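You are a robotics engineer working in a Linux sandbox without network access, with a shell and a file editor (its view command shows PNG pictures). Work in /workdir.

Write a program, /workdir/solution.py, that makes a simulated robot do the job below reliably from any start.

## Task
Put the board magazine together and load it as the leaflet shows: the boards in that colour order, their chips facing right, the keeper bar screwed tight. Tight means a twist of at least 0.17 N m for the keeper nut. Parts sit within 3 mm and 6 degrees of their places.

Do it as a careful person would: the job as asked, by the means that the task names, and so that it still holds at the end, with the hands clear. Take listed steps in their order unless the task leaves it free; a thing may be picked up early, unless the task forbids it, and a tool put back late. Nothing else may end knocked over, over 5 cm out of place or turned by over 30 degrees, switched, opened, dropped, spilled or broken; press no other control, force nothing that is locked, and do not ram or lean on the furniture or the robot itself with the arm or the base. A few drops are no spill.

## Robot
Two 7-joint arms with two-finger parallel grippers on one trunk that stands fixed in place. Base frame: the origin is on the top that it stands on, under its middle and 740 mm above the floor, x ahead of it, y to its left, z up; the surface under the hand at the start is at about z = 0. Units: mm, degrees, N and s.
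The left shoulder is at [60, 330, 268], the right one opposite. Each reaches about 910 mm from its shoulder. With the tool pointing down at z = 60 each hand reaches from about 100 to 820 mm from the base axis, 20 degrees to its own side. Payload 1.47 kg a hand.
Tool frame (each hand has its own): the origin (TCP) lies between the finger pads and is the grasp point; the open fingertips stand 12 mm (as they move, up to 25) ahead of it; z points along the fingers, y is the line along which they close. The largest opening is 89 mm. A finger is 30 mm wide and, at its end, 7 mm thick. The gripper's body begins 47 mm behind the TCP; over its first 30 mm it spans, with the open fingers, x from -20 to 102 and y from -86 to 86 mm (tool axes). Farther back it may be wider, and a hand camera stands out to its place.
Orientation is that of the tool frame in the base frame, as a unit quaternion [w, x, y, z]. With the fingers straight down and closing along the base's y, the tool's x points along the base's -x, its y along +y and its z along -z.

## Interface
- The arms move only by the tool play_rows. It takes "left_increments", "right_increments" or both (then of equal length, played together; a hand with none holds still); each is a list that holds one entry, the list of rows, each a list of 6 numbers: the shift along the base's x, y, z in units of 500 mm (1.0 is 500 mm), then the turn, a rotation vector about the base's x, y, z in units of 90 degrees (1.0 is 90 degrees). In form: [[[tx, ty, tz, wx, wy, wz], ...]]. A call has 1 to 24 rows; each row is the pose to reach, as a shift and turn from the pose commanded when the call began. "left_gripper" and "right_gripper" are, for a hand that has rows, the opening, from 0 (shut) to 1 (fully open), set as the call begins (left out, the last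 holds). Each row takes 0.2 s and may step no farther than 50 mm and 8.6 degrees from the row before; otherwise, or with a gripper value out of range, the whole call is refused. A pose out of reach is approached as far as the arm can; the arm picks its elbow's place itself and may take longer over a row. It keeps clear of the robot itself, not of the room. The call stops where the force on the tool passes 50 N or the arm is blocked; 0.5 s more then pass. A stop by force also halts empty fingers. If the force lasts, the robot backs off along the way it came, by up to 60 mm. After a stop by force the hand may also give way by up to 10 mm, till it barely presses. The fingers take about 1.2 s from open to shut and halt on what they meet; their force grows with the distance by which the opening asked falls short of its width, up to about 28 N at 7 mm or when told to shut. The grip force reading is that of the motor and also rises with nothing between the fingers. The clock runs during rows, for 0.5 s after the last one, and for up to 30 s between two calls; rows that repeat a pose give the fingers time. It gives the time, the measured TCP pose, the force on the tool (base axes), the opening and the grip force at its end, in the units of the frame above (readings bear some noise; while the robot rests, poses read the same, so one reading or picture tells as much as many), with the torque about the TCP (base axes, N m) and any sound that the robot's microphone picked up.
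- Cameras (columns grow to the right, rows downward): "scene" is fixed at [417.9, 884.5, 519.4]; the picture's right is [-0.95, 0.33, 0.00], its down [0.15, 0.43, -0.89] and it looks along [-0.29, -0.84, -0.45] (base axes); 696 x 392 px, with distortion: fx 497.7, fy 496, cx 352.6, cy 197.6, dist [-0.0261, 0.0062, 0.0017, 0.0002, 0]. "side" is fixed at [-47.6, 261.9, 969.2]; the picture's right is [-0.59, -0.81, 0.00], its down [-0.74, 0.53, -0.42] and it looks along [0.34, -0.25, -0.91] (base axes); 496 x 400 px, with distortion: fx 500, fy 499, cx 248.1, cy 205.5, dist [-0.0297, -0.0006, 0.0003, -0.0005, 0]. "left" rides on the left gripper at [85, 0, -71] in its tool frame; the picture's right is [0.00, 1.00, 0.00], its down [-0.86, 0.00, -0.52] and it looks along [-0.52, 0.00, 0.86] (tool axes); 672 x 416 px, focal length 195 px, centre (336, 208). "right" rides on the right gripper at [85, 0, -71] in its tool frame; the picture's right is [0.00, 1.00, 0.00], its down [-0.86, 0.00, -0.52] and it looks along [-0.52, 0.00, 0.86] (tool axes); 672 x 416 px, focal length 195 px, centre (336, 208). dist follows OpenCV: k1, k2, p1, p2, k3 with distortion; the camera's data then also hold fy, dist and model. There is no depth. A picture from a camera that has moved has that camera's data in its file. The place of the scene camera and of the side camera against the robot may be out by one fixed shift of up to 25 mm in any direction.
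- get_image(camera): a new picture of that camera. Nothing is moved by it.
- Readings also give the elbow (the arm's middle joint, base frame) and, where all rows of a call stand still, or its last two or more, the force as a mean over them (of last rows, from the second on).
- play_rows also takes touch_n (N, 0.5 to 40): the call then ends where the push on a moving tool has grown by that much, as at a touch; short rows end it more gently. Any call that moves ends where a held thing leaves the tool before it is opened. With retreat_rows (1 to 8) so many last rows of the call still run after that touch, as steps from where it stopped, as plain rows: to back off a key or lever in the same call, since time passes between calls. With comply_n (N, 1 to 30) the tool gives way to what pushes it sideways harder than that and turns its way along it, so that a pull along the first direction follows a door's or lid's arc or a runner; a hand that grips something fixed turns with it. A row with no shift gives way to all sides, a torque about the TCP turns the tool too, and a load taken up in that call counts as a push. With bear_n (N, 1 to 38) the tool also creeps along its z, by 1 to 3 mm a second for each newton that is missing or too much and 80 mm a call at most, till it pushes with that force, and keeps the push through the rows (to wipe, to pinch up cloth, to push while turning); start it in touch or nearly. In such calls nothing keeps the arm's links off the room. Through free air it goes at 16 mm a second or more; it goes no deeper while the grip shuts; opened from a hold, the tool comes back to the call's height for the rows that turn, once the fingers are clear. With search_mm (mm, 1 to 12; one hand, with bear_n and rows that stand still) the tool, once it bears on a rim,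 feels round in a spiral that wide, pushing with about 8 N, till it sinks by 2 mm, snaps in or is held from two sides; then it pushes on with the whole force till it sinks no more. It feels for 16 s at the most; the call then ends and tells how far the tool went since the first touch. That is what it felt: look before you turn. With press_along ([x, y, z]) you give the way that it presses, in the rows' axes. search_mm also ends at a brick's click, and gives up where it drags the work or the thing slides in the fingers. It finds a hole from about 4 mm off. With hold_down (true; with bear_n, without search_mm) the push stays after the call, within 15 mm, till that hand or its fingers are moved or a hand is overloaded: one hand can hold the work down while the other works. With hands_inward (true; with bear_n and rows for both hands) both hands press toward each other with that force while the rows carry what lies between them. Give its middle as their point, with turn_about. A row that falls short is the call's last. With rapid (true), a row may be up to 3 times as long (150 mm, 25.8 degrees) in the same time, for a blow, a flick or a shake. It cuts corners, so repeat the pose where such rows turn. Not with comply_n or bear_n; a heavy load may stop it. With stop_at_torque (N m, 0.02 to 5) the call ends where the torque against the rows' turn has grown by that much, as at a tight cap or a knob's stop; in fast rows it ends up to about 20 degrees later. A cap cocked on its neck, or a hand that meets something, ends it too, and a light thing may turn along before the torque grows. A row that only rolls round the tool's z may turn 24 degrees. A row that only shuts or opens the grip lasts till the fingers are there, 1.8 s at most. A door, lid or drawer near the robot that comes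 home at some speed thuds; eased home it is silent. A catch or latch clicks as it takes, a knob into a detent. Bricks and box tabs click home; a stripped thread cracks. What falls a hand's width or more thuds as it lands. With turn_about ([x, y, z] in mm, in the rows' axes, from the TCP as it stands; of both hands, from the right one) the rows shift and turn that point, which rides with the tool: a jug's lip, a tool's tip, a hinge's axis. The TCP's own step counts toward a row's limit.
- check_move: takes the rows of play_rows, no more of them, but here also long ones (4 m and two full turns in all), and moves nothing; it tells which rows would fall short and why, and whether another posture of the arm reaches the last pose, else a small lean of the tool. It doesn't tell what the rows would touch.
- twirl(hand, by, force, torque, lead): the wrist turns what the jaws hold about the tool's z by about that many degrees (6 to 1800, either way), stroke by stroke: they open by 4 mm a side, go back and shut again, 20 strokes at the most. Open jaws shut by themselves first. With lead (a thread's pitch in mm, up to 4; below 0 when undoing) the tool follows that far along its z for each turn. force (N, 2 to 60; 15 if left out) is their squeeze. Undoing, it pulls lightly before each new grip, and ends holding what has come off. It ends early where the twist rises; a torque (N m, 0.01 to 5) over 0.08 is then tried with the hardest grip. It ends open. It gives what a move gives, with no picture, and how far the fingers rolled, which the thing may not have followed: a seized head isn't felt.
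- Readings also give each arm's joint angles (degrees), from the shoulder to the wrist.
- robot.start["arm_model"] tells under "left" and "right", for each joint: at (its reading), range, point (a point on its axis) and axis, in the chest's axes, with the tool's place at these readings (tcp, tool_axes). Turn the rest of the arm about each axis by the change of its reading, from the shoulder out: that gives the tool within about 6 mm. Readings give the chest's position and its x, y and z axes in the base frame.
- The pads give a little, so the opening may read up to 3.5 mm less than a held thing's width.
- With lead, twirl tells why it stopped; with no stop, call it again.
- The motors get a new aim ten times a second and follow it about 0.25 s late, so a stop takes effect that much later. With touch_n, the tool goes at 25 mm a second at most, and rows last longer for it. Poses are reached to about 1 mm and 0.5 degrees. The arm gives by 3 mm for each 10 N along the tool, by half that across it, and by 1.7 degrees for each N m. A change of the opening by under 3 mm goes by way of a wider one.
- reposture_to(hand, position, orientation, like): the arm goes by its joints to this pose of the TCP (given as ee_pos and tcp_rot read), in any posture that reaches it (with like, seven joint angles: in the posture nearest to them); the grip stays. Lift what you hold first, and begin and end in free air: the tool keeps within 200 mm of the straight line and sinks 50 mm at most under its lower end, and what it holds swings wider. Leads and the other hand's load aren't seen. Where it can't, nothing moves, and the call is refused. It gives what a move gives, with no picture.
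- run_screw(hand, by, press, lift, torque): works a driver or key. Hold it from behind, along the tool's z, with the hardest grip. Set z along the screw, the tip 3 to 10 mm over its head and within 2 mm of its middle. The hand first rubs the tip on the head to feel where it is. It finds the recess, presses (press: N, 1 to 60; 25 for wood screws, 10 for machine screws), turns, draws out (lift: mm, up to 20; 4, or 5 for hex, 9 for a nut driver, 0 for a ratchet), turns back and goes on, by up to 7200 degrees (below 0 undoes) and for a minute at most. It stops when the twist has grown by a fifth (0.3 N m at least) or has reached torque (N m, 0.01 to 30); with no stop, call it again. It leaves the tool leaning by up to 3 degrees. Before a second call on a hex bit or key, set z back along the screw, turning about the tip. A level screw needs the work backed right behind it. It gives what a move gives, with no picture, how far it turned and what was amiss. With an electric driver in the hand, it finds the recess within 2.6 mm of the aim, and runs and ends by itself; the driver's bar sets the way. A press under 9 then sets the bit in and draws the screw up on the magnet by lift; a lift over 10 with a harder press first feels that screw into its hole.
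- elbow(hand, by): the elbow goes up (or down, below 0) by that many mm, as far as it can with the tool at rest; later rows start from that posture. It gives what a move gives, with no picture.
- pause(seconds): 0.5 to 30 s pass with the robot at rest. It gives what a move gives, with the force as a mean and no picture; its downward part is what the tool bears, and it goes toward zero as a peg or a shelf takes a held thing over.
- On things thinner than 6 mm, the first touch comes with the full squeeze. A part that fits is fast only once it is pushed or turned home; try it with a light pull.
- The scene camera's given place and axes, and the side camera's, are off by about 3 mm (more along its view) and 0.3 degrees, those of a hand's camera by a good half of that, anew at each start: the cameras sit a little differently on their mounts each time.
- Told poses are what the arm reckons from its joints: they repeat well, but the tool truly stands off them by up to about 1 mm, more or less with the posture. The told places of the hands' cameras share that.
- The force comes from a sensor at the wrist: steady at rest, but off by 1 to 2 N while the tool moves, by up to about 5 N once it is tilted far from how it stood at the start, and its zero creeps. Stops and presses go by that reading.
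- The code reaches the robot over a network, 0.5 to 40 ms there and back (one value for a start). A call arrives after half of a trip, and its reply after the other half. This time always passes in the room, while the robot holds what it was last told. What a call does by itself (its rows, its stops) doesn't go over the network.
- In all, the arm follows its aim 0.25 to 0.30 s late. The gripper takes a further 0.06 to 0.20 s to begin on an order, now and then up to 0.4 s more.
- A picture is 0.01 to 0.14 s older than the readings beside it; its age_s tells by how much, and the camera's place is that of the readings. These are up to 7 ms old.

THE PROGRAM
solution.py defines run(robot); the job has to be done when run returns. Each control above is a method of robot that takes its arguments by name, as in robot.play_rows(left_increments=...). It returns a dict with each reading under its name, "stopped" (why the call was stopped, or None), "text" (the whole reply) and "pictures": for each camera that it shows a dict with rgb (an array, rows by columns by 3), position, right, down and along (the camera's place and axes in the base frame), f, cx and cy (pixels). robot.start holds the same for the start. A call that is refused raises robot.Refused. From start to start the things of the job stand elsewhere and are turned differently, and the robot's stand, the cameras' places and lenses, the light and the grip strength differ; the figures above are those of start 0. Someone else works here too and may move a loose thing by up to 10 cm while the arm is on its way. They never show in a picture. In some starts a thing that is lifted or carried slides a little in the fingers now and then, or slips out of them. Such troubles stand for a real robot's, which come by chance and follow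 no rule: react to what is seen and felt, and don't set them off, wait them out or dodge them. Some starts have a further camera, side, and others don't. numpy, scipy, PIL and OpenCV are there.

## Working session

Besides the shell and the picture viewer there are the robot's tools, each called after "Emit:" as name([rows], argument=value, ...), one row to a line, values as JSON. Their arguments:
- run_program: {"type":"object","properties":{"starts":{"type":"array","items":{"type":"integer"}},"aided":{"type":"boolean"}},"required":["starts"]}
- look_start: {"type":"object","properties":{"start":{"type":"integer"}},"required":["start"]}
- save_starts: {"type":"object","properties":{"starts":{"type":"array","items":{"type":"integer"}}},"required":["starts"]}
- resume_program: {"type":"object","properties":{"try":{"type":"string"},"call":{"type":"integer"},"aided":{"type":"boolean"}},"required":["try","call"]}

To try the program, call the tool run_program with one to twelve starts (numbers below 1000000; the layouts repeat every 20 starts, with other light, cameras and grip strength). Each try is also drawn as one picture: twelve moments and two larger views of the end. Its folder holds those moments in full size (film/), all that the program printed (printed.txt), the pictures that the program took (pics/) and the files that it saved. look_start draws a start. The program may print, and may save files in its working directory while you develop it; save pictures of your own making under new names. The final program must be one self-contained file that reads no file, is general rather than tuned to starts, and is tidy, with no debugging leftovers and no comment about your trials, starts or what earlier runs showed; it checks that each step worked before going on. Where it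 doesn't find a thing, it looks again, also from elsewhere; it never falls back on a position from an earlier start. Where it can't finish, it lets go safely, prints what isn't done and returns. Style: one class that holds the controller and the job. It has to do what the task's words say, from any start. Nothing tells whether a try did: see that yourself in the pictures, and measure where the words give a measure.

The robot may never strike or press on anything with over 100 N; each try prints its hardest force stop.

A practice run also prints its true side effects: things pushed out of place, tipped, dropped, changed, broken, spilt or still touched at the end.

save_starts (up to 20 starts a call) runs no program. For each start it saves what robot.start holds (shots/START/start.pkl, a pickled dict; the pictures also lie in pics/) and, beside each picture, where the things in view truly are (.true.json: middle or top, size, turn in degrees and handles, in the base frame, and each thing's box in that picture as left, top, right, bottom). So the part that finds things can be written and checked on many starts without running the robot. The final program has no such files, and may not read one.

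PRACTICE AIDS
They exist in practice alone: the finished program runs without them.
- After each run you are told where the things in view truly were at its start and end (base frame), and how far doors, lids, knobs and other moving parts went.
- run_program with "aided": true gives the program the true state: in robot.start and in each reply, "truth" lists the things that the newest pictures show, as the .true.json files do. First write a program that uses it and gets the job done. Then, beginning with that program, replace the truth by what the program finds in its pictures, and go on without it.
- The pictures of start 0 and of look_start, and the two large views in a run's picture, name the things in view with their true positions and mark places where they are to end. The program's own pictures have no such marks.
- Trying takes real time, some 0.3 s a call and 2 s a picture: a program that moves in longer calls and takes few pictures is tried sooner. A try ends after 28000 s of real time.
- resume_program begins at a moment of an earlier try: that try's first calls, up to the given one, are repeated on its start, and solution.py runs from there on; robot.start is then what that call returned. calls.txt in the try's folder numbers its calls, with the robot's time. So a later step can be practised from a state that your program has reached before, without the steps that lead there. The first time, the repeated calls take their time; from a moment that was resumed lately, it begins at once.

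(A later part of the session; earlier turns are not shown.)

```bash
cd /workdir; cat src/a_geom* src/b_model*
```

```text
"""Builds the board magazine from its kit and loads it as the leaflet shows.

Poses are 4 x 4 matrices (mm). The job is planned in the kit's frame: its origin lies on the table under the
middle of the magazine's base, x points away from the robot, y to the left and z up. Every picture is first
matched to a model of the kit, so that parts, their places and the hands are all measured against the kit.
"""
from functools import lru_cache
from itertools import product
from types import SimpleNamespace

import cv2
import numpy as np
from scipy.optimize import least_squares
from scipy.spatial.transform import Rotation


# ---------------------------------------------------------------- poses

def shift(x=0.0, y=0.0, z=0.0):
    pose = np.eye(4)
    pose[:3, 3] = x, y, z
    return pose


def twist(six):
    """The pose of a shift (mm) and a rotation vector (degrees)."""
    pose = shift(*six[:3])
    pose[:3, :3] = cv2.Rodrigues(np.radians(np.array(six[3:], float)))[0]
    return pose


def untwist(pose):
    return np.r_[pose[:3, 3], Rotation.from_matrix(pose[:3, :3]).as_rotvec(degrees=True)]


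def turn(x=0.0, y=0.0, z=0.0):
    return twist([0, 0, 0, x, y, z])


def frame(origin, x, y, z):
    pose = np.eye(4)
    pose[:3] = np.column_stack([x, y, z, origin])
    return pose


def squared(pose):
    """The pose with its axes made exactly square to each other."""
    left, _, right = np.linalg.svd(pose[:3, :3])
    return frame(pose[:3, 3], *(left @ right).T)


def step_between(start, goal):
    """The shift and the rotation vector, both in the outer axes, that lead from one pose to another."""
    return np.r_[goal[:3, 3] - start[:3, 3], untwist(goal @ inverse(start))[3:]]


def stepped(start, six):
    pose = turn(*six[3:]) @ start
    pose[:3, 3] = start[:3, 3] + six[:3]
    return pose


def moved(pose, points):
    return np.asarray(points, float) @ pose[..., :3, :3].swapaxes(-1, -2) + (
        pose[:3, 3] if pose.ndim == 2 else pose[:, None, :3, 3])


def unit(vector):
    return vector / np.maximum(np.linalg.norm(vector, axis=-1, keepdims=True), 1e-9)


def heading(pose):
    return np.degrees(np.arctan2(pose[1, 0], pose[0, 0]))


def lean_of(pose):
    """The angle between the pose's z and straight up."""
    return np.degrees(np.arccos(np.clip(pose[2, 2], -1, 1)))


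inverse = np.linalg.inv
length = np.linalg.norm
DOWN = turn(y=180)


# ---------------------------------------------------------------- solids: boxes and cylinders

SOLID = np.dtype([('box', float, (4, 4)), ('paint', 'U8'), ('round', bool)])


def solid(x, y, z, paint='robot', is_round=False):
    """A box, or the upright cylinder in it. Each side is given as its two ends or as half its length."""
    ends = np.array([sorted(side) if np.ndim(side) else (-side, side) for side in (x, y, z)], float)
    box = shift(*ends.mean(1)) @ np.diag([*np.diff(ends)[:, 0] / 2, 1])
    return np.array([(box, paint, is_round)], SOLID)


def placed(pose, solids):
    solids = solids.copy()
    solids['box'] = pose @ solids['box']
    return solids


def joined(*groups):
    return np.concatenate([np.zeros(0, SOLID), *groups])


def swept(solids):
    """The solids on a short way up and a longer one down."""
    return joined(*(placed(shift(z=z), solids) for z in (30, 0, -40, -80)))


def strut(start, end, half_x, half_y, is_round=False):
    """A link of the robot from one point to another."""
    along = unit(np.subtract(end, start))
    across = unit(np.cross(along, (1, 0, 0) if abs(along[0]) < 0.9 else (0, 1, 0)))
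    link = solid(half_x, half_y, (0, length(np.subtract(end, start))), is_round=is_round)
    return placed(frame(start, np.cross(across, along), across, along), link)


def clearance(first, second, most=60.0):
    """The gap between two groups of solids, by separating axes; below zero where they overlap."""
    def bounds(solids):
        return solids['box'][:, :3, 3], np.abs(solids['box'][:, :3, :3]).sum(2)

    def extent(solids, axes):
        span = np.abs(axes @ solids['box'][:, :3, :3])
        flat = np.where(solids['round'][:, None], np.hypot(span[..., 0], span[..., 1]), span[..., :2].sum(2))
        return flat + span[..., 2]

    (middle_a, half_a), (middle_b, half_b) = bounds(first), bounds(second)
    i, j = np.nonzero((np.abs(middle_a[:, None] - middle_b) - half_a[:, None] - half_b).max(2) < most)
    if not len(i):
        return most
    a, b, apart = first[i], second[j], (middle_a[i] - middle_b[j])[:, None]
    axes_a, axes_b = (unit(s['box'][:, :3, :3].swapaxes(1, 2)) for s in (a, b))
    radial = [apart - (apart * axes).sum(2, keepdims=True) * axes for axes in (axes_a, axes_b)]
    crossed = np.cross(axes_a[:, :, None], axes_b[:, None]).reshape(-1, 9, 3)
    axes = np.concatenate([axes_a, axes_b, crossed, *radial], 1)
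    gaps = np.abs((unit(axes) * apart).sum(2)) - extent(a, unit(axes)) - extent(b, unit(axes))
    return min(most, np.where(length(axes, axis=2) > 1e-3, gaps, -np.inf).max(1).min())


def cast(origin, rays, solids):
    """For each ray: how many ray lengths away it first meets a solid, and which one (-1 for none)."""
    into = inverse(solids['box'])
    start = moved(into, [origin]).astype(np.float32)
    along = (rays @ into[:, :3, :3].swapaxes(1, 2)).astype(np.float32)
    along[np.abs(along) < 1e-9] = 1e-9
    middle, half = -start / along, 1 / np.abs(along)
    enter, leave = (middle - half).max(2), (middle + half).min(2)
    start, along, is_round = start[solids['round'], :, :2], along[solids['round'], :, :2], solids['round']
    speed = (along ** 2).sum(2)
    middle = -(start * along).sum(2) / speed
    room = 1 - ((start + middle[..., None] * along) ** 2).sum(2)
    half = np.sign(room) * np.sqrt(np.abs(room) / speed)
    enter[is_round] = np.maximum(enter[is_round], middle - half)
    leave[is_round] = np.minimum(leave[is_round], middle + half)
    enter[(enter > leave) | (enter < 0)] = np.inf
    reach = enter.min(0)
    return reach, np.where(np.isfinite(reach), enter.argmin(0), -1)


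def prism_edges(sides):
    """The edges of a unit prism: both ends and the normals of the two faces that meet there."""
    edges = []
    for k in range(sides):
        a, b, face, next_face = ((np.cos(t), np.sin(t), 0) for t in
                                 2 * np.pi / sides * (k + np.array([-0.5, 0.5, 0, 1])))
        a, b = (np.array(end) / np.cos(np.pi / sides) for end in (a, b))
        up = np.array([0, 0, 1])
        edges += [(a + up, b + up, face, up), (a - up, b - up, face, -up), (b - up, b + up, face, next_face)]
    return np.array(edges, float)


EDGES = {False: prism_edges(4), True: prism_edges(24)}


# ---------------------------------------------------------------- the kit and its parts

PAINT = {'table': (72, 88, 106), 'beige': (134, 126, 110), 'foam': (166, 135, 135), 'grey': (136, 137, 141),
         'label': (200, 194, 182), 'black': (36, 35, 34), 'groove': (8, 8, 8), 'bright': (205, 205, 210),
         'steel': (100, 101, 104), 'yellow': (156, 130, 44), 'red': (125, 36, 36), 'green': (34, 96, 58),
         'blue': (33, 56, 104), 'paper': (175, 172, 165), 'room': (140, 137, 128)}
COLOURS = ('red', 'green', 'blue')
SIDES = (1, -1)
STUD_Y, STUD_TOP = 123.5, 136.5
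WALL_X, PLATE_Y = 38.3, 95.5
GROOVES = 77.0 - 22.0 * np.arange(8)

KIT = joined(
    solid((-69, 181), 360, (0, 8), 'beige'),
    solid(56, 138, (8, 28), 'grey'),
    solid((-54, -48), 30, (28, 28.3), 'label'),
    solid((118, 174), 118.3, (8, 20), 'foam'),
    *(solid((-2, 174.6), (s * 175.3, s * 304.1), (8, 20), 'foam') for s in SIDES),
    *(solid((-46, -26), (s * 162, s * 286), (8, 20), 'foam') for s in SIDES))
KIT_FITTINGS = joined(
    solid(1200, 1200, (-50, 0), 'table'),
    *(solid((75, 101), (s * 76, s * 84), (8, 16), 'foam') for s in SIDES),
    *(placed(shift(y=s * STUD_Y), solid(radius, radius, (28, top), 'steel', True))
      for s in SIDES for radius, top in ((7, 117), (4, STUD_TOP))))

LEAFLET_LEAN = 60.0
LEAFLET = joined(placed(turn(y=-LEAFLET_LEAN), solid((0, 297), 210, (-4, 0), 'paper')),
                 solid((0, 190), 210, (-4, 0), 'paper'))
PLAN_HEIGHT, PLAN_Y, PLAN_SCALE = 45.6, -99.8, 0.614


def wall_solids():
    """Like all flat parts, the wall lies along its x with its top toward z. Its ribs face -y."""
    return joined(solid(108, 2, (-36, 14), 'black'), solid(93.3, 2, (14, 36), 'black'),
                  solid(88, (-5, -2), (-22, 36), 'black'),
                  *(solid((s * 97.7, s * 108), 2, (14, 36), 'black') for s in SIDES),
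                  *(solid((x - 1.2, x + 1.2), (-5.05, -4.9), (-22, 30), 'groove') for x in GROOVES))


def plate_solids():
    return joined(solid(52, 2, (0, 22), 'yellow'), solid(36.1, 2, (-22, 0), 'yellow'),
                  *(solid((s * 40.5, s * 52), 2, (-22, 0), 'yellow') for s in SIDES))


def board_solids(colour):
    """The chips face -y."""
    return joined(solid(36, 0.8, 44, colour), solid(30, 3.5, (32, 44), colour),
                  solid((-28, -20), (-6.8, -0.8), 24, 'black'), solid((19.5, 28.5), (-6.8, -0.8), 24, 'green'),
                  solid(7, (-3.3, -0.8), (-8, 13), 'black'))


def bar_solids():
    return joined(solid(135, 11, 3.9, 'steel'), solid(135, 11, (3.9, 4), 'bright'),
                  *(placed(shift(x=s * STUD_Y), solid(4.5, 4.5, (4, 4.05), 'black', True)) for s in SIDES))


def nut_solids():
    """A thumb nut: a disc round the origin, with its hub below."""
    return joined(solid(12, 12, 4, 'red', True), solid(6, 6, (-10, -4), 'red', True),
                  solid(3, 3, (-10.05, 4.05), 'black', True))


# ---------------------------------------------------------------- the robot

HANDS = ('left', 'right')
SIDE, OTHER = {'left': 1, 'right': -1}, {'left': 'right', 'right': 'left'}
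HOVER = 60.0
FULL_OPENING = 88.8
CAMERA = squared(frame((85, 0, -71), (0, 1, 0), (-0.857, 0, -0.515), (-0.515, 0, 0.857)))
MAST = joined(solid(52, 52, (0, 85), is_round=True), solid((-110, 72), 26, (85, 117)),
              strut((-10, 0, 110), (-110, 0, 510), 16, 16, True))


def fingertip(opening):
    """How far the fingertips stand ahead of the TCP."""
    return np.sqrt(55 ** 2 - (opening / 2 - 8.7) ** 2) - 30


@lru_cache(maxsize=64)
def hand_solids(opening):
    """The gripper, its camera and the wrist, in the tool's frame."""
    tip, gap = fingertip(opening), opening / 2
    knee_y, knee_z = (np.interp(opening, (0, 30, 60, 89), run) for run in ((46, 60, 71, 80), (-43, -48, -56, -68)))
    fingers = [piece for s in SIDES for piece in (
        solid(16, (s * gap, s * (gap + 7)), (tip - 40, tip)),
        solid(8.5, (s * gap, s * (gap + 14.6)), (tip - 40, tip - 10.5)),
        solid(6, (s * gap, s * (gap + 21)), (tip - 50, tip - 34)),
        strut((0, s * (gap + 15), tip - 42), (0, s * knee_y, knee_z), 6, 6),
        strut((0, s * knee_y, knee_z), (0, s * 42, -82), 6, 6),
        strut((0, s * (gap + 8), tip - 40), (0, s * 16, -62), 14, 6))]
    return joined(*fingers, solid((-25, 35), 54, (-80, -47)), solid(38, 54, (-150, -80)),
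                  solid(39, 39, (-290, -150), is_round=True), solid((-57, -30), 16, (-120, -80)),
                  solid((35, 80), 8, (-125, -88)), solid((66, 108), 20, (-104, -62)))


def arm_model(start, hand):
    given, chest = start['arm_model'][hand], np.array(start['chest position'])
    axes = unit(np.array(given['axis'], float))
    return SimpleNamespace(at=np.array(given['at']), limits=np.array(given['range']).T, axes=axes,
                           points=np.array(given['point']) + chest, cross=np.cross(axes[:, None], -np.eye(3)),
                           tool=squared(frame(given['tcp'] + chest, *given['tool_axes'])))


def forward(arm, joints):
    """The tool's pose, and a point on each joint's axis with that axis."""
    angle = np.radians(joints - arm.at)[:, None, None]
    links = np.tile(np.eye(4), (7, 1, 1))
    links[:, :3, :3] += np.sin(angle) * arm.cross + (1 - np.cos(angle)) * (arm.cross @ arm.cross)
    links[:, :3, 3] = arm.points - np.einsum('kij,kj->ki', links[:, :3, :3], arm.points)
    for k in range(1, 7):
        links[k] = links[k - 1] @ links[k]
    points = np.einsum('kij,kj->ki', links[:, :3, :3], arm.points) + links[:, :3, 3]
    return links[6] @ arm.tool, points, np.einsum('kij,kj->ki', links[:, :3, :3], arm.axes)


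def follow(arm, goal, joints, rounds=8, elbow_up=0, limit=3):
    """The joint angles that the least change leads to at the goal, or None if they are out of range.
    In the first elbow_up rounds the elbow is also raised, and the wrist's rolls may wrap round."""
    joints = np.array(joints, float)
    for k in range(rounds):
        tool, points, axes = forward(arm, joints)
        error = np.r_[(goal - tool)[:3, 3] / 300, cv2.Rodrigues(goal[:3, :3] @ tool[:3, :3].T)[0][:, 0]]
        if k >= elbow_up and length(error) < 1e-3:
            inside = (joints > arm.limits[0] + limit) & (joints < arm.limits[1] - limit)
            return joints if inside.all() else None
        jacobian = np.vstack([np.cross(axes, tool[:3, 3] - points).T / 300, axes.T])
        solver = jacobian.T @ inverse(jacobian @ jacobian.T + 1e-4 * np.eye(6))
        change = solver @ error
        if k < elbow_up:
            rise = np.r_[np.cross(axes[:3], points[3] - points[:3])[:, 2] / 300, 0, 0, 0, 0]
            rise[2] -= 0.15 * np.radians(joints[2])
            change += (np.eye(7) - solver @ jacobian) @ rise
        joints += np.degrees(change) * min(1, 0.35 / max(np.abs(change).max(), 1e-9))
        if elbow_up:
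            joints[[4, 6]] = (joints[[4, 6]] + 180) % 360 - 180
            joints[[3, 5]] = np.maximum(joints[[3, 5]], 5)
    return None


def posture(arm, goal):
    """Joint angles with the elbow up that reach the goal, or None."""
    wrist = moved(goal, (0, 0, -250)) - arm.points[0]
    joints = np.array([arm.axes[0, 2] * np.degrees(np.arctan2(wrist[1], wrist[0])), -15, 0, 140, 0, 65, 0])
    tool, _, axes = forward(arm, joints)
    joints[6] = step_between(tool, goal)[3:] @ axes[6]
    return follow(arm, goal, joints, rounds=40, elbow_up=22)


def strain(joints):
    """A cost for a posture: least with the elbow well bent, and high where it is folded or stretched out."""
    return abs(joints[3] - 130) / 50 + max(joints[3] - 170, 0) / 3 + max(55 - joints[3], 0) / 10


def arm_solids(arm, joints):
    """The column in two pieces, the shoulder, which bulges inward, and the links of the arm, in the base frame."""
    _, points, axes = forward(arm, joints)
    foot = points[0] * (1, 1, 0)
    return joined(strut(foot, foot + (0, 0, 14), 64, 64, True), strut(foot, points[0] + (0, 0, 45), 48, 48, True),
                  strut(points[1], points[1] - 135 * np.sign(foot[1]) * axes[1], 55, 55, True),
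                  strut(0.55 * points[1] + 0.45 * points[3], points[3], 52, 52, True),
                  strut(points[3], points[5], 48, 48, True), strut(points[5], points[6], 42, 42, True))


# ---------------------------------------------------------------- how each kind of part is handled

X, Y, Z = np.eye(3)


def grasps(width, point, toward, across, tilts, cost=0.0, placing=True, aside=0.0):
    """Ways to hold a part with the fingertips at a point of it, or aside of that, as tool poses in the part's
    frame. A grasp that is not for placing only serves to pick the part up and get a better hold of it."""
    return [SimpleNamespace(width=width, cost=cost + abs(tilt) / 15, placing=placing,
                            pose=frame(point, np.cross(way, toward), way, toward) @ turn(y=tilt)
                            @ shift(aside * np.sign(tilt), 0, -fingertip(width)))
            for way in (across, -across) for tilt in {*tilts, *(-tilt for tilt in tilts)}]


def edge_grasps(width, across, places):
    """Ways to take a part that lies on one face by two opposite edges."""
    return [grasp for s in SIDES for place, cost in places for depth in (6, 4.5, 3, 1.5)
            for grasp in grasps(width, place + s * depth * Y, s * Y, across, (0, 15, 30), cost - depth / 2 + 3, False)]


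def kind(name, half, ways, stroke, needed, drop, turns=(0,), flips=(), search=False):
    """half: half the part's size. stroke: how far it goes down from first meeting its seat; needed: how much
    of that holds it; drop: how far above its seat it may be let go. turns: about its z, the ways it may be put
    in; flips: the turns after which it looks much the same; search: whether it may feel for its seat."""
    return SimpleNamespace(name=name, half=np.array(half, float), thin=half[1] <= 2, grasps=ways,
                           stroke=stroke, needed=needed, drop=drop, turns=turns, flips=flips, search=search)


HALF_TURNS = (turn(x=180), turn(y=180), turn(z=180))
WALL = kind('wall', (108, 2, 36), [
    *(grasp for x in (0, -12, 12) for grasp in grasps(7, (x, -1.5, 12), -Z, Y, (0, 12), abs(x) / 8)),
    *edge_grasps(72, Z, [(x * X, abs(abs(x) - 36) / 12) for x in (-54, -36, -18, 18, 36, 54)])],
    stroke=14, needed=11.5, drop=1, flips=HALF_TURNS, search=True)
PLATE = kind('end plate', (52, 2, 22), [
    *(grasp for x in (-15, 15) for grasp in grasps(4, (x, 0, 6), -Z, Y, (0, 10, 20))),
    *edge_grasps(44, Z, [(x * X, (32 - abs(x)) / 8) for x in (-32, -20, 20, 32)])],
    stroke=44, needed=26, drop=17, turns=(0, 180), flips=HALF_TURNS[:1], search=True)
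BOARD = kind('board', (36, 0.8, 44), [
    *(grasp for x in (0, -10, 10) for grasp in grasps(7, (x, 0, 25), -Z, Y, (0, 10, 20), abs(x) / 5)),
    *edge_grasps(72, X, [(z * Z, abs(z) / 15) for z in (-28, -14, 0, 14)])],
    stroke=58, needed=30, drop=14, flips=HALF_TURNS)
BAR = kind('keeper bar', (135, 11, 4), [
    *(grasp for x in (0, -10, 10) for roll in (0, -15, 15) for depth in (4.5, 3.5)
      for toward, across in [moved(turn(x=roll), (-Z, Y))]
      for grasp in grasps(22 + abs(roll) / 12, x * X + depth * toward, toward, across, (0,),
                          abs(x) / 4 + abs(roll) / 15 - depth + 4.5)),
    *(grasp for s in SIDES for x in (-40, 40) for grasp in grasps(8, (x, 6 * s, 0), s * Y, Z, (0,), 0, False))],
    stroke=19.5, needed=11, drop=6, turns=(0, 180), search=True)
NUT = kind('keeper nut', (12, 12, 4), [
    grasp for yaw in range(0, 180, 15) for depth in (7, 4, 1.5) for aside in (0, 8, -8)
    for grasp in grasps(24, -depth * Z, -Z, moved(turn(z=yaw), Y), (15, 30, 45, 60) if aside else (0, 15, 30, 45),
                        (7 - depth) / 4 + abs(aside) / 12, aside=aside)],
    stroke=5.7, needed=3.5, drop=0, turns=range(0, 360, 30), flips=HALF_TURNS[:1], search=True)
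NUT_STARTED, NUT_HOME, NUT_TWIST = 141.0, 135.0, 0.25


def part(of_kind, solids, pose, goal=None):
    """A part. pose: where it was last seen, and sure: whether it should still be there; goal: where it belongs;
    hand, hold and grasp: who holds it, its pose in that tool's frame, and how; source: where it was picked up."""
    return SimpleNamespace(kind=of_kind, solids=solids, pose=pose, sure=pose is not None, goal=goal, source=pose,
                           hand=None, hold=None, grasp=None)


def foot_of(item):
    """The middle of the lower edge of a thin part that stands in a slot, with upright axes; else None."""
    if not item.kind.thin or item.hand or lean_of(item.pose) > 11:
        return None
    return shift(*moved(item.pose, -item.kind.half[2] * Z)) @ turn(z=heading(item.pose))


def steadied(item):
    """The pose in which to grip a part: upright if it leans in a slot, level if it is thick and seems to tilt."""
    foot = foot_of(item)
    if foot is not None:
        return foot @ shift(z=item.kind.half[2])
    if not item.kind.thin and not item.hand and lean_of(item.pose) < 13:
        return shift(*item.pose[:3, 3]) @ turn(z=heading(item.pose))
    return item.pose


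def error_of(item):
    """How far the part is from its goal: the shift in the kit's axes, and the angle."""
    errors = [step_between(item.goal @ turn(z=yaw), item.pose) for yaw in item.kind.turns]
    angle = lean_of(item.pose) if item.kind is NUT else min(length(error[3:]) for error in errors)
    return errors[0][:3], angle


def is_home(item):
    if item.hand or not item.sure:
        return False
    offset, angle = error_of(item)
    return length(offset[:2]) < 3.3 and -8 < offset[2] < 2.2 and angle < (20 if item.kind is NUT else 4.5)
```

```bash
cd /workdir; cat src/c_vision*
```

```text
# ---------------------------------------------------------------- pictures

def tint(rgb):
    """Lightness and two colour ratios, as logarithms: shade and colour cast drop out of their differences."""
    red, green, blue = np.moveaxis(np.asarray(rgb, np.float32) + 12, -1, 0)
    return np.stack([0.35 * np.log(red + green + blue), np.log(red / green), np.log((red + green) / (2 * blue))], -1)


TINT = {paint: tint(rgb) for paint, rgb in PAINT.items()}


def make_view(picture):
    """A hand camera's picture, balanced on the white of the gripper at its lower edge."""
    rgb = picture['rgb'].astype(np.float32)
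    white = np.median(rgb[-45:-5, rgb.shape[1] // 2 - 100:rgb.shape[1] // 2 + 100].reshape(-1, 3), 0) + 1
    rgb *= np.clip(white.mean() / white, 0.8, 1.25)
    told = squared(frame(*(picture[key] for key in ('position', 'right', 'down', 'along'))))
    return SimpleNamespace(rgb=rgb, tint=tint(rgb), focal=picture['f'], told=told,
                           centre=np.array([picture['cx'], picture['cy']]) - 0.5)


def project(view, points):
    """The pixels of points, and their depths."""
    local = (points - view.pose[:3, 3]) @ view.pose[:3, :3]
    return view.centre + view.focal * local[..., :2] / np.maximum(local[..., 2:], 1), local[..., 2]


def rays_through(view, pixels):
    """The rays through pixels, each one unit deep."""
    return np.column_stack([(pixels - view.centre) / view.focal, np.ones(len(pixels))]) @ view.pose[:3, :3].T


def in_picture(view, pixels, margin=4):
    return ((pixels > margin) & (pixels < np.array(view.rgb.shape[1::-1]) - 1 - margin)).all(-1)


def sample(image, pixels):
    grid = pixels.reshape(len(pixels), -1, 2).astype(np.float32)
    values = cv2.remap(image, grid, None, cv2.INTER_LINEAR, borderMode=cv2.BORDER_REPLICATE)
    return values.reshape(pixels.shape[:-1] + image.shape[2:])


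def silhouette(eye, piece, spacing):
    """Points on the outline of one solid, with the outline's direction there."""
    edges = EDGES[bool(piece['round'])]
    facing = edges[:, 2:] @ moved(inverse(piece['box']), eye) > 1
    ends = moved(piece['box'], edges[facing[:, 0] != facing[:, 1], :2])
    span = ends[:, 1] - ends[:, 0]
    counts = np.maximum(np.round(length(span, axis=1) / spacing).astype(int), int(piece['round']))
    share = np.concatenate([[]] + [(np.arange(n) + 0.5) / max(n, 1) for n in counts])
    edge = np.repeat(np.arange(len(ends)), counts)
    return ends[edge, 0] + share[:, None] * span[edge], unit(span)[edge]


def outline(view, solids, others, spacing):
    """The points where the solids should stand out in the picture: for each its place, its pixel,
    the outward direction there and the change of tint that is expected across it."""
    eye, scene = view.pose[:3, 3], joined(solids, others, view.robot)
    found = [silhouette(eye, piece, spacing) for piece in solids]
    points, along = (np.vstack(column) for column in zip(*found))
    owner = np.repeat(np.arange(len(solids)), [len(f[0]) for f in found])
    pixels, depth = project(view, points)
    keep = (depth > 20) & in_picture(view, pixels) & (solids['paint'][owner] != 'steel')
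    points, along, owner, pixels, depth = (a[keep] for a in (points, along, owner, pixels, depth))
    normal = unit(project(view, points + along)[0] - pixels)[:, ::-1] * (1, -1)
    inward = project(view, 0.98 * points + 0.02 * solids['box'][owner, :3, 3])[0] - pixels
    normal *= -np.sign((inward * normal).sum(1, keepdims=True))
    probes = np.vstack([pixels - 1.2 * normal, pixels + 1.5 * normal, pixels])
    reach, hit = (a.reshape(3, -1) for a in cast(eye, rays_through(view, probes), scene))
    paints = np.append(scene['paint'], 'room')
    tints = np.array([TINT.get(paint, TINT['room']) for paint in paints])
    contrast = tints[owner] - tints[hit[1]]
    contrast[np.abs(contrast[:, 0]) < 0.11, 0] = 0
    keep = ((paints[hit[0]] == paints[owner]) & (hit[0] >= 0) & (hit[0] < len(solids)) & (reach[2] > depth - 1.5)
            & (paints[hit[1]] != 'robot') & (length(contrast, axis=1) > 0.08))
    return points[keep], pixels[keep], normal[keep], contrast[keep]


def edge_profiles(view, pose, solids, others, offsets, spacing):
    """Across each outline point: how well the picture shows the expected edge at each offset (pixels), how
    sharply it changes there, and how far the point moves across for each part of a small twist of the pose."""
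    points, pixels, normal, contrast = outline(view, placed(pose, solids), others, spacing)
    if not len(points):
        return np.zeros((0, len(offsets))), np.zeros((0, len(offsets))), np.zeros((0, 6))
    wider = np.r_[offsets[0] - (1, 0.5), offsets, offsets[-1] + (0.5, 1)]
    line = pixels[:, None] + wider[:, None] * normal[:, None]
    sideways = (normal[:, ::-1] * (1, -1))[:, None]
    tints, rgb = (sum(sample(image, line + k * sideways) for k in (-1.2, 0, 1.2)) / 3 for image in (view.tint, view.rgb))
    match = np.einsum('nsc,nc->ns', tints[:, :-4] - tints[:, 4:], contrast / (contrast ** 2).sum(1, keepdims=True))
    sharpness = length(rgb[:, 1:-3] - rgb[:, 3:-1], axis=2)
    depth = project(view, points)[1][:, None]
    across = np.column_stack([normal * view.focal, -((pixels - view.centre) * normal).sum(1)]) / depth
    across = across @ view.pose[:3, :3].T @ pose[:3, :3]
    return match, sharpness, np.hstack([across, np.radians(np.cross(moved(inverse(pose), points), across))])


def best_twist(match, slopes, offsets, spread):
    """Searches the twists within about twice the spread for the one that lays most points on edges."""
    random = np.random.default_rng(0)
    some = random.permutation(len(match))[:350]
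    match, slopes = np.clip(match[some] / 0.5, 0, 1).astype(np.float32), slopes[some]
    best = np.zeros((1, 6))
    for scale, blur in ((1.0, 3.0), (0.45, 2.0), (0.2, 1.2), (0.08, 0.6)):
        soft = cv2.GaussianBlur(match, (25, 1), blur)
        tried = np.vstack([best, best[random.integers(len(best), size=1200)]
                           + random.normal(size=(1200, 6)) * spread * scale])
        index = np.clip(np.round((tried @ slopes.T - offsets[0]) * 2).astype(int), 0, len(offsets) - 1)
        score = soft[np.arange(len(soft)), index].mean(1) - 0.002 * ((tried / spread) ** 2).sum(1)
        best = tried[np.argsort(-score)[:12]]
    return best[0]


def fit_pose(views, solids, others, guess, spread, pivot=None, spacing=2.0):
    """Moves solids from a guessed pose till their outline lies on the edges in the views. The spread tells how far
    the guess may be out (mm and degrees), in its own frame or the pivot's. Also gives the share of the outline seen."""
    pose = pivot = guess if pivot is None else pivot
    solids, spread = placed(inverse(pivot) @ guess, solids), np.array(spread, float)
    for reach, window in ((30, None), (6, 2.5), (4, 1.5)):
        offsets = np.arange(-reach, reach + 0.1, 0.5)
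        match, sharpness, slopes = (np.vstack(column) for column in zip(
            *(edge_profiles(view, pose, solids, others, offsets, spacing) for view in views)))
        if len(match) < 12:
            return guess, 0.0
        if window is None:
            pose = pose @ twist(best_twist(match, slopes, offsets, spread))
            continue
        rows, change, so_far = np.arange(len(match)), np.zeros(6), untwist(inverse(pivot) @ pose)
        for _ in range(4):
            peak = np.where(np.abs(offsets - (slopes @ change)[:, None]) <= window, match, -9).argmax(1)
            seen = match[rows, peak] > 0.15
            close = np.abs(offsets - offsets[peak, None]) <= 1
            peak = np.clip(np.where(close, sharpness, -1).argmax(1), 1, len(offsets) - 2)
            before, top, after = (sharpness[rows, peak + k] for k in (-1, 0, 1))
            bend = np.minimum(before - 2 * top + after, -1e-6)
            found = offsets[peak] + np.clip(0.25 * (before - after) / bend, -0.25, 0.25)
            for _ in range(3):
                weight = seen / (1 + ((found - slopes @ change) / (0.3 * window)) ** 2) / 0.8 ** 2
                change = np.linalg.solve((slopes.T * weight) @ slopes + np.diag(spread ** -2),
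                                         slopes.T @ (weight * found) - so_far / spread ** 2)
        pose = pose @ twist(change)
    return pose @ inverse(pivot) @ guess, float(np.mean(seen & (np.abs(found - slopes @ change) < 1.0)))


def misfit(tints, expected):
    """From 0 to 1: how unlike the expected tint these are, with allowance for light and shade."""
    change = tints - expected
    light = np.maximum(np.maximum(change[..., 0] - 0.17, -change[..., 0] - 0.27), 0) / 0.1
    colour = length(change[..., 1:], axis=-1) / (0.09 + 0.5 * length(expected[..., 1:], axis=-1)
                                                 + 0.4 * np.maximum(1.95 - expected[..., 0], 0))
    return np.minimum(light ** 2 + colour ** 2, 1)


def find_kit(view):
    """The kit's rough place in the frame of the view's pose, by sliding its colours over the table."""
    cell, reach = 5, 400
    x, y = np.mgrid[-350:950:cell, -900:900:cell]
    pixels, depth = project(view, np.stack([x, y, np.full_like(x, 15)], -1))
    tints, seen = sample(view.tint, pixels), in_picture(view, pixels) & (depth > 20)
    gain = {paint: ((misfit(tints, TINT['table']) - misfit(tints, TINT[paint]) - 0.4) * seen).astype(np.float32)
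            for paint in ('beige', 'grey', 'foam')}
    across = np.mgrid[-reach:reach:cell, -reach:reach:cell]
    rays = np.column_stack([*across.reshape(2, -1), np.full(across[0].size, -1e5)])
    found = []
    for yaw in range(-40, 41, 2):
        hit = cast((0, 0, 1e5), rays, placed(turn(z=yaw), KIT))[1].reshape(across[0].shape)
        paints = np.append(KIT['paint'], 'table')[hit]
        score = sum(cv2.matchTemplate(gain[paint], np.float32(paints == paint), cv2.TM_CCORR) for paint in gain)
        best = np.unravel_index(score.argmax(), score.shape)
        found.append((score[best], x[best] + reach, y[best] + reach, yaw))
    return shift(*max(found)[1:3]) @ turn(z=max(found)[3])


def calibrate(views):
    """How the camera truly sits on its mount: the correction with which the kit stands still in all views."""
    def errors(unknown):
        mount, kit = twist(unknown[:6]), shift(*unknown[6:8]) @ turn(z=unknown[8])
        return np.concatenate([unknown[:6] / (2, 2, 3, 0.25, 0.25, 0.25)] + [
            untwist(inverse(view.told @ mount) @ kit @ view.pose) / (0.8, 0.8, 0.8, 0.12, 0.12, 0.12) for view in views])

    kit = views[0].told @ inverse(views[0].pose)
    return twist(least_squares(errors, np.r_[np.zeros(6), kit[:2, 3], heading(kit)], loss='soft_l1').x[:6])


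def blobs(mask, least):
    """The middles of the patches of a mask, the largest first."""
    _, _, stats, middles = cv2.connectedComponentsWithStats(mask.astype(np.uint8))
    order = 1 + np.argsort(-stats[1:, cv2.CC_STAT_AREA])
    return middles[order[stats[order, cv2.CC_STAT_AREA] >= least]]


def colour_at(view, points):
    """The paint of a board or a plate that shows at these points, or None."""
    pixels, depth = project(view, points)
    if not (in_picture(view, pixels) & (depth > 20)).all():
        return None
    hue = np.median(sample(view.tint, pixels), 0)[1:]
    paint = max((*COLOURS, 'yellow'), key=lambda paint: unit(TINT[paint][1:]) @ hue)
    return paint if unit(TINT[paint][1:]) @ hue > max(0.25, 0.85 * length(hue)) else None


def read_leaflet(view):
    """Finds the leaflet's plan of the magazine by its two red nuts. Gives the leaflet's pose and the boards'
    colours from left to right, or None."""
    sheet = shift(z=4) @ turn(y=-LEAFLET_LEAN)
    plan = shift(PLAN_HEIGHT, PLAN_Y) @ np.diag([PLAN_SCALE, PLAN_SCALE, 1, 1])
    middle, eye = (sheet @ plan)[:3, 3], view.pose[:3, 3]
    rays = rays_through(view, blobs(view.tint[..., 1] > 0.5, 20))
    spots = [eye + ray * (middle[2] - eye[2]) / ray[2] for ray in rays if ray[2] < -0.1]
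    for left, right in ((a, b) for a in spots for b in spots if a[1] - b[1] > 90):
        scale = length(left - right) / (2 * STUD_Y * PLAN_SCALE)
        if abs(scale - 1) > 0.08:
            continue
        left, right = (eye + (spot - eye) / scale for spot in (left, right))
        along = unit(left - right)
        leaflet = frame((left + right) / 2, np.cross(along, (0, 0, 1)), along, (0, 0, 1)) @ shift(*-middle)
        colours = [colour_at(view, moved(leaflet @ sheet @ plan, [(s * x, y, 0) for s in SIDES for x in range(15, 27)]))
                   for y in GROOVES]
        if all(colour in COLOURS for colour in colours):
            return leaflet @ shift(z=4 - leaflet[2, 3]), colours
    return None


def compare(view, known):
    """Notes in the view how far away the known things are at each pixel, and how unlike them the pixel looks."""
    stride, scene, (height, width) = 4, joined(known, view.robot), view.rgb.shape[:2]
    rows, columns = np.mgrid[stride / 2:height:stride, stride / 2:width:stride] - 0.5
    rays = rays_through(view, np.column_stack([columns.ravel(), rows.ravel()]))
    reach, hit = (np.concatenate(column).reshape(rows.shape) for column in zip(
        *(cast(view.pose[:3, 3], some, scene) for some in np.array_split(rays, 8))))
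    paints = np.append(scene['paint'], 'robot')[hit]
    paints[(reach > 900) | np.isin(paints, ('paper', 'steel'))] = 'robot'

    def enlarged(coarse):
        return cv2.resize(coarse.astype(np.float32), (width, height), interpolation=cv2.INTER_NEAREST)

    view.depth, view.odd = enlarged(np.minimum(reach, 2000)), np.ones((height, width), np.float32)
    for paint in np.unique(paints):
        near = cv2.dilate(enlarged(paints == paint), np.ones((7, 7))) > 0
        view.odd[near] = np.minimum(view.odd[near], misfit(view.tint[near], TINT[paint]) if paint in TINT else 0)


def evidence(views, solids):
    """In pixels: how much better the solids explain what the compared views show than the known things do."""
    total, tints = 0.0, np.array([TINT[paint] for paint in solids['paint']])
    for view in views:
        corners, depth = project(view, moved(solids['box'], EDGES[False][:, 0]).reshape(-1, 3))
        low, high = np.clip([corners.min(0), corners.max(0) + 1], 0, view.rgb.shape[1::-1]).astype(int)
        rows, columns = np.mgrid[low[1]:high[1], low[0]:high[0]].reshape(2, -1)
        if len(rows) and depth.min() > 5:
            reach, hit = cast(view.pose[:3, 3], rays_through(view, np.column_stack([columns, rows])), solids)
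            gain = view.odd[rows, columns] - misfit(view.tint[rows, columns], tints[hit])
            total += gain[reach < view.depth[rows, columns] + 5].sum()
    return total


def surface(piece, random, count=90):
    """Points spread over a solid's surface, with outward normals as long as the area that each stands for."""
    half = length(piece['box'][:3, :3], axis=0)
    areas = 8 * half.prod() / half
    axis = random.choice(3, count, p=areas / areas.sum())
    points = random.uniform(-1, 1, (count, 3))
    normals = np.eye(3)[axis] * np.sign(points)
    points = np.where(normals, normals, points)
    if piece['round']:
        points[:, :2] = unit(points[:, :2]) * np.abs(points[:, :2]).max(1, keepdims=True)
        normals[axis < 2] = points[axis < 2] * (1, 1, 0)
    return moved(piece['box'], points), normals * areas.sum() / count


def search_poses(views, bulk):
    """Rough poses for one solid anywhere in the compared views: a swarm of poses closes in on the
    unexplained pixels of its colour. Gives the best few that differ."""
    random = np.random.default_rng(0)
    points, normals = surface(bulk, random)
    gains = [view.odd - misfit(view.tint, TINT[bulk['paint']]) for view in views]
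    seeds = []
    for view, gain in zip(views, gains):
        rows, columns = np.nonzero(cv2.erode(gain, np.ones((3, 3))) > 0.4)
        rays = rays_through(view, np.column_stack([columns, rows]))
        seeds.append(view.pose[:3, 3] + rays * view.depth[rows, columns, None]
                     - rays / np.maximum(-rays[:, 2:], 0.3) * random.exponential(20, (len(rays), 1)))
    seeds = np.vstack(seeds)
    if len(seeds) < 8:
        return []

    def scores(poses):
        at, outward = moved(poses, points), normals @ poses[:, :3, :3].swapaxes(1, 2)
        total = -20.0 * np.maximum(-at[..., 2].min(1), 0) - 2.0 * poses[:, 2, 3]
        for view, gain in zip(views, gains):
            pixels, depth = project(view, at)
            area = np.maximum((outward * (view.pose[:3, 3] - at)).sum(2), 0) * view.focal ** 2 / np.maximum(depth, 60) ** 3
            shown = in_picture(view, pixels) & (depth > 20) & (depth < sample(view.depth, pixels) + 5)
            total += (sample(gain, pixels) * area * shown).sum(1)
        return total

    def random_poses(turns, places):
        poses = np.tile(np.eye(4), (len(places), 1, 1))
        poses[:, :3, :3], poses[:, :3, 3] = turns.as_matrix(), places
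        return poses

    angles = random.uniform(0, 360, (3000, 3))
    angles[:2000, 1] = 90 * random.integers(2, size=2000)
    angles[:1500, 2] = 0
    swarm = random_poses(Rotation.from_euler('ZXY', angles, degrees=True), seeds[random.integers(len(seeds), size=3000)])
    swarm = swarm[np.argsort(-scores(swarm))[:150]]
    for scale in np.geomspace(1, 0.06, 18):
        steps = random.normal(size=(len(swarm) * 12, 6)) * scale * (12, 12, 12, 20, 20, 20)
        steps[::12] = 0
        tried = np.repeat(swarm, 12, 0) @ random_poses(Rotation.from_rotvec(steps[:, 3:], degrees=True), steps[:, :3])
        score = scores(tried).reshape(-1, 12)
        best = (12 * np.arange(len(swarm)) + score.argmax(1))[np.argsort(-score.max(1))]
        swarm = tried[best[:max(30, int(0.85 * len(best)))]]
    different = []
    for pose in swarm:
        if all(length((pose - other)[:3, 3]) > 8 or np.abs(np.diag(pose[:3, :3].T @ other[:3, :3])).max() < 0.97
               for other in different):
            different.append(pose)
    return different[:3]


def likeliest(views, solids, known, guesses, spread, pivot=None):
    """Fits the solids from each guessed pose. Gives the pose that explains the compared views best,
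    the share of its outline that is seen, and its evidence."""
    fits = [fit_pose(views, solids, known, guess, spread, pivot) for guess in guesses]
    return max(((pose, seen, evidence(views, placed(pose, solids))) for pose, seen in fits),
               key=lambda fit: fit[2] * (1 + fit[1]), default=(None, 0.0, 0.0))
```

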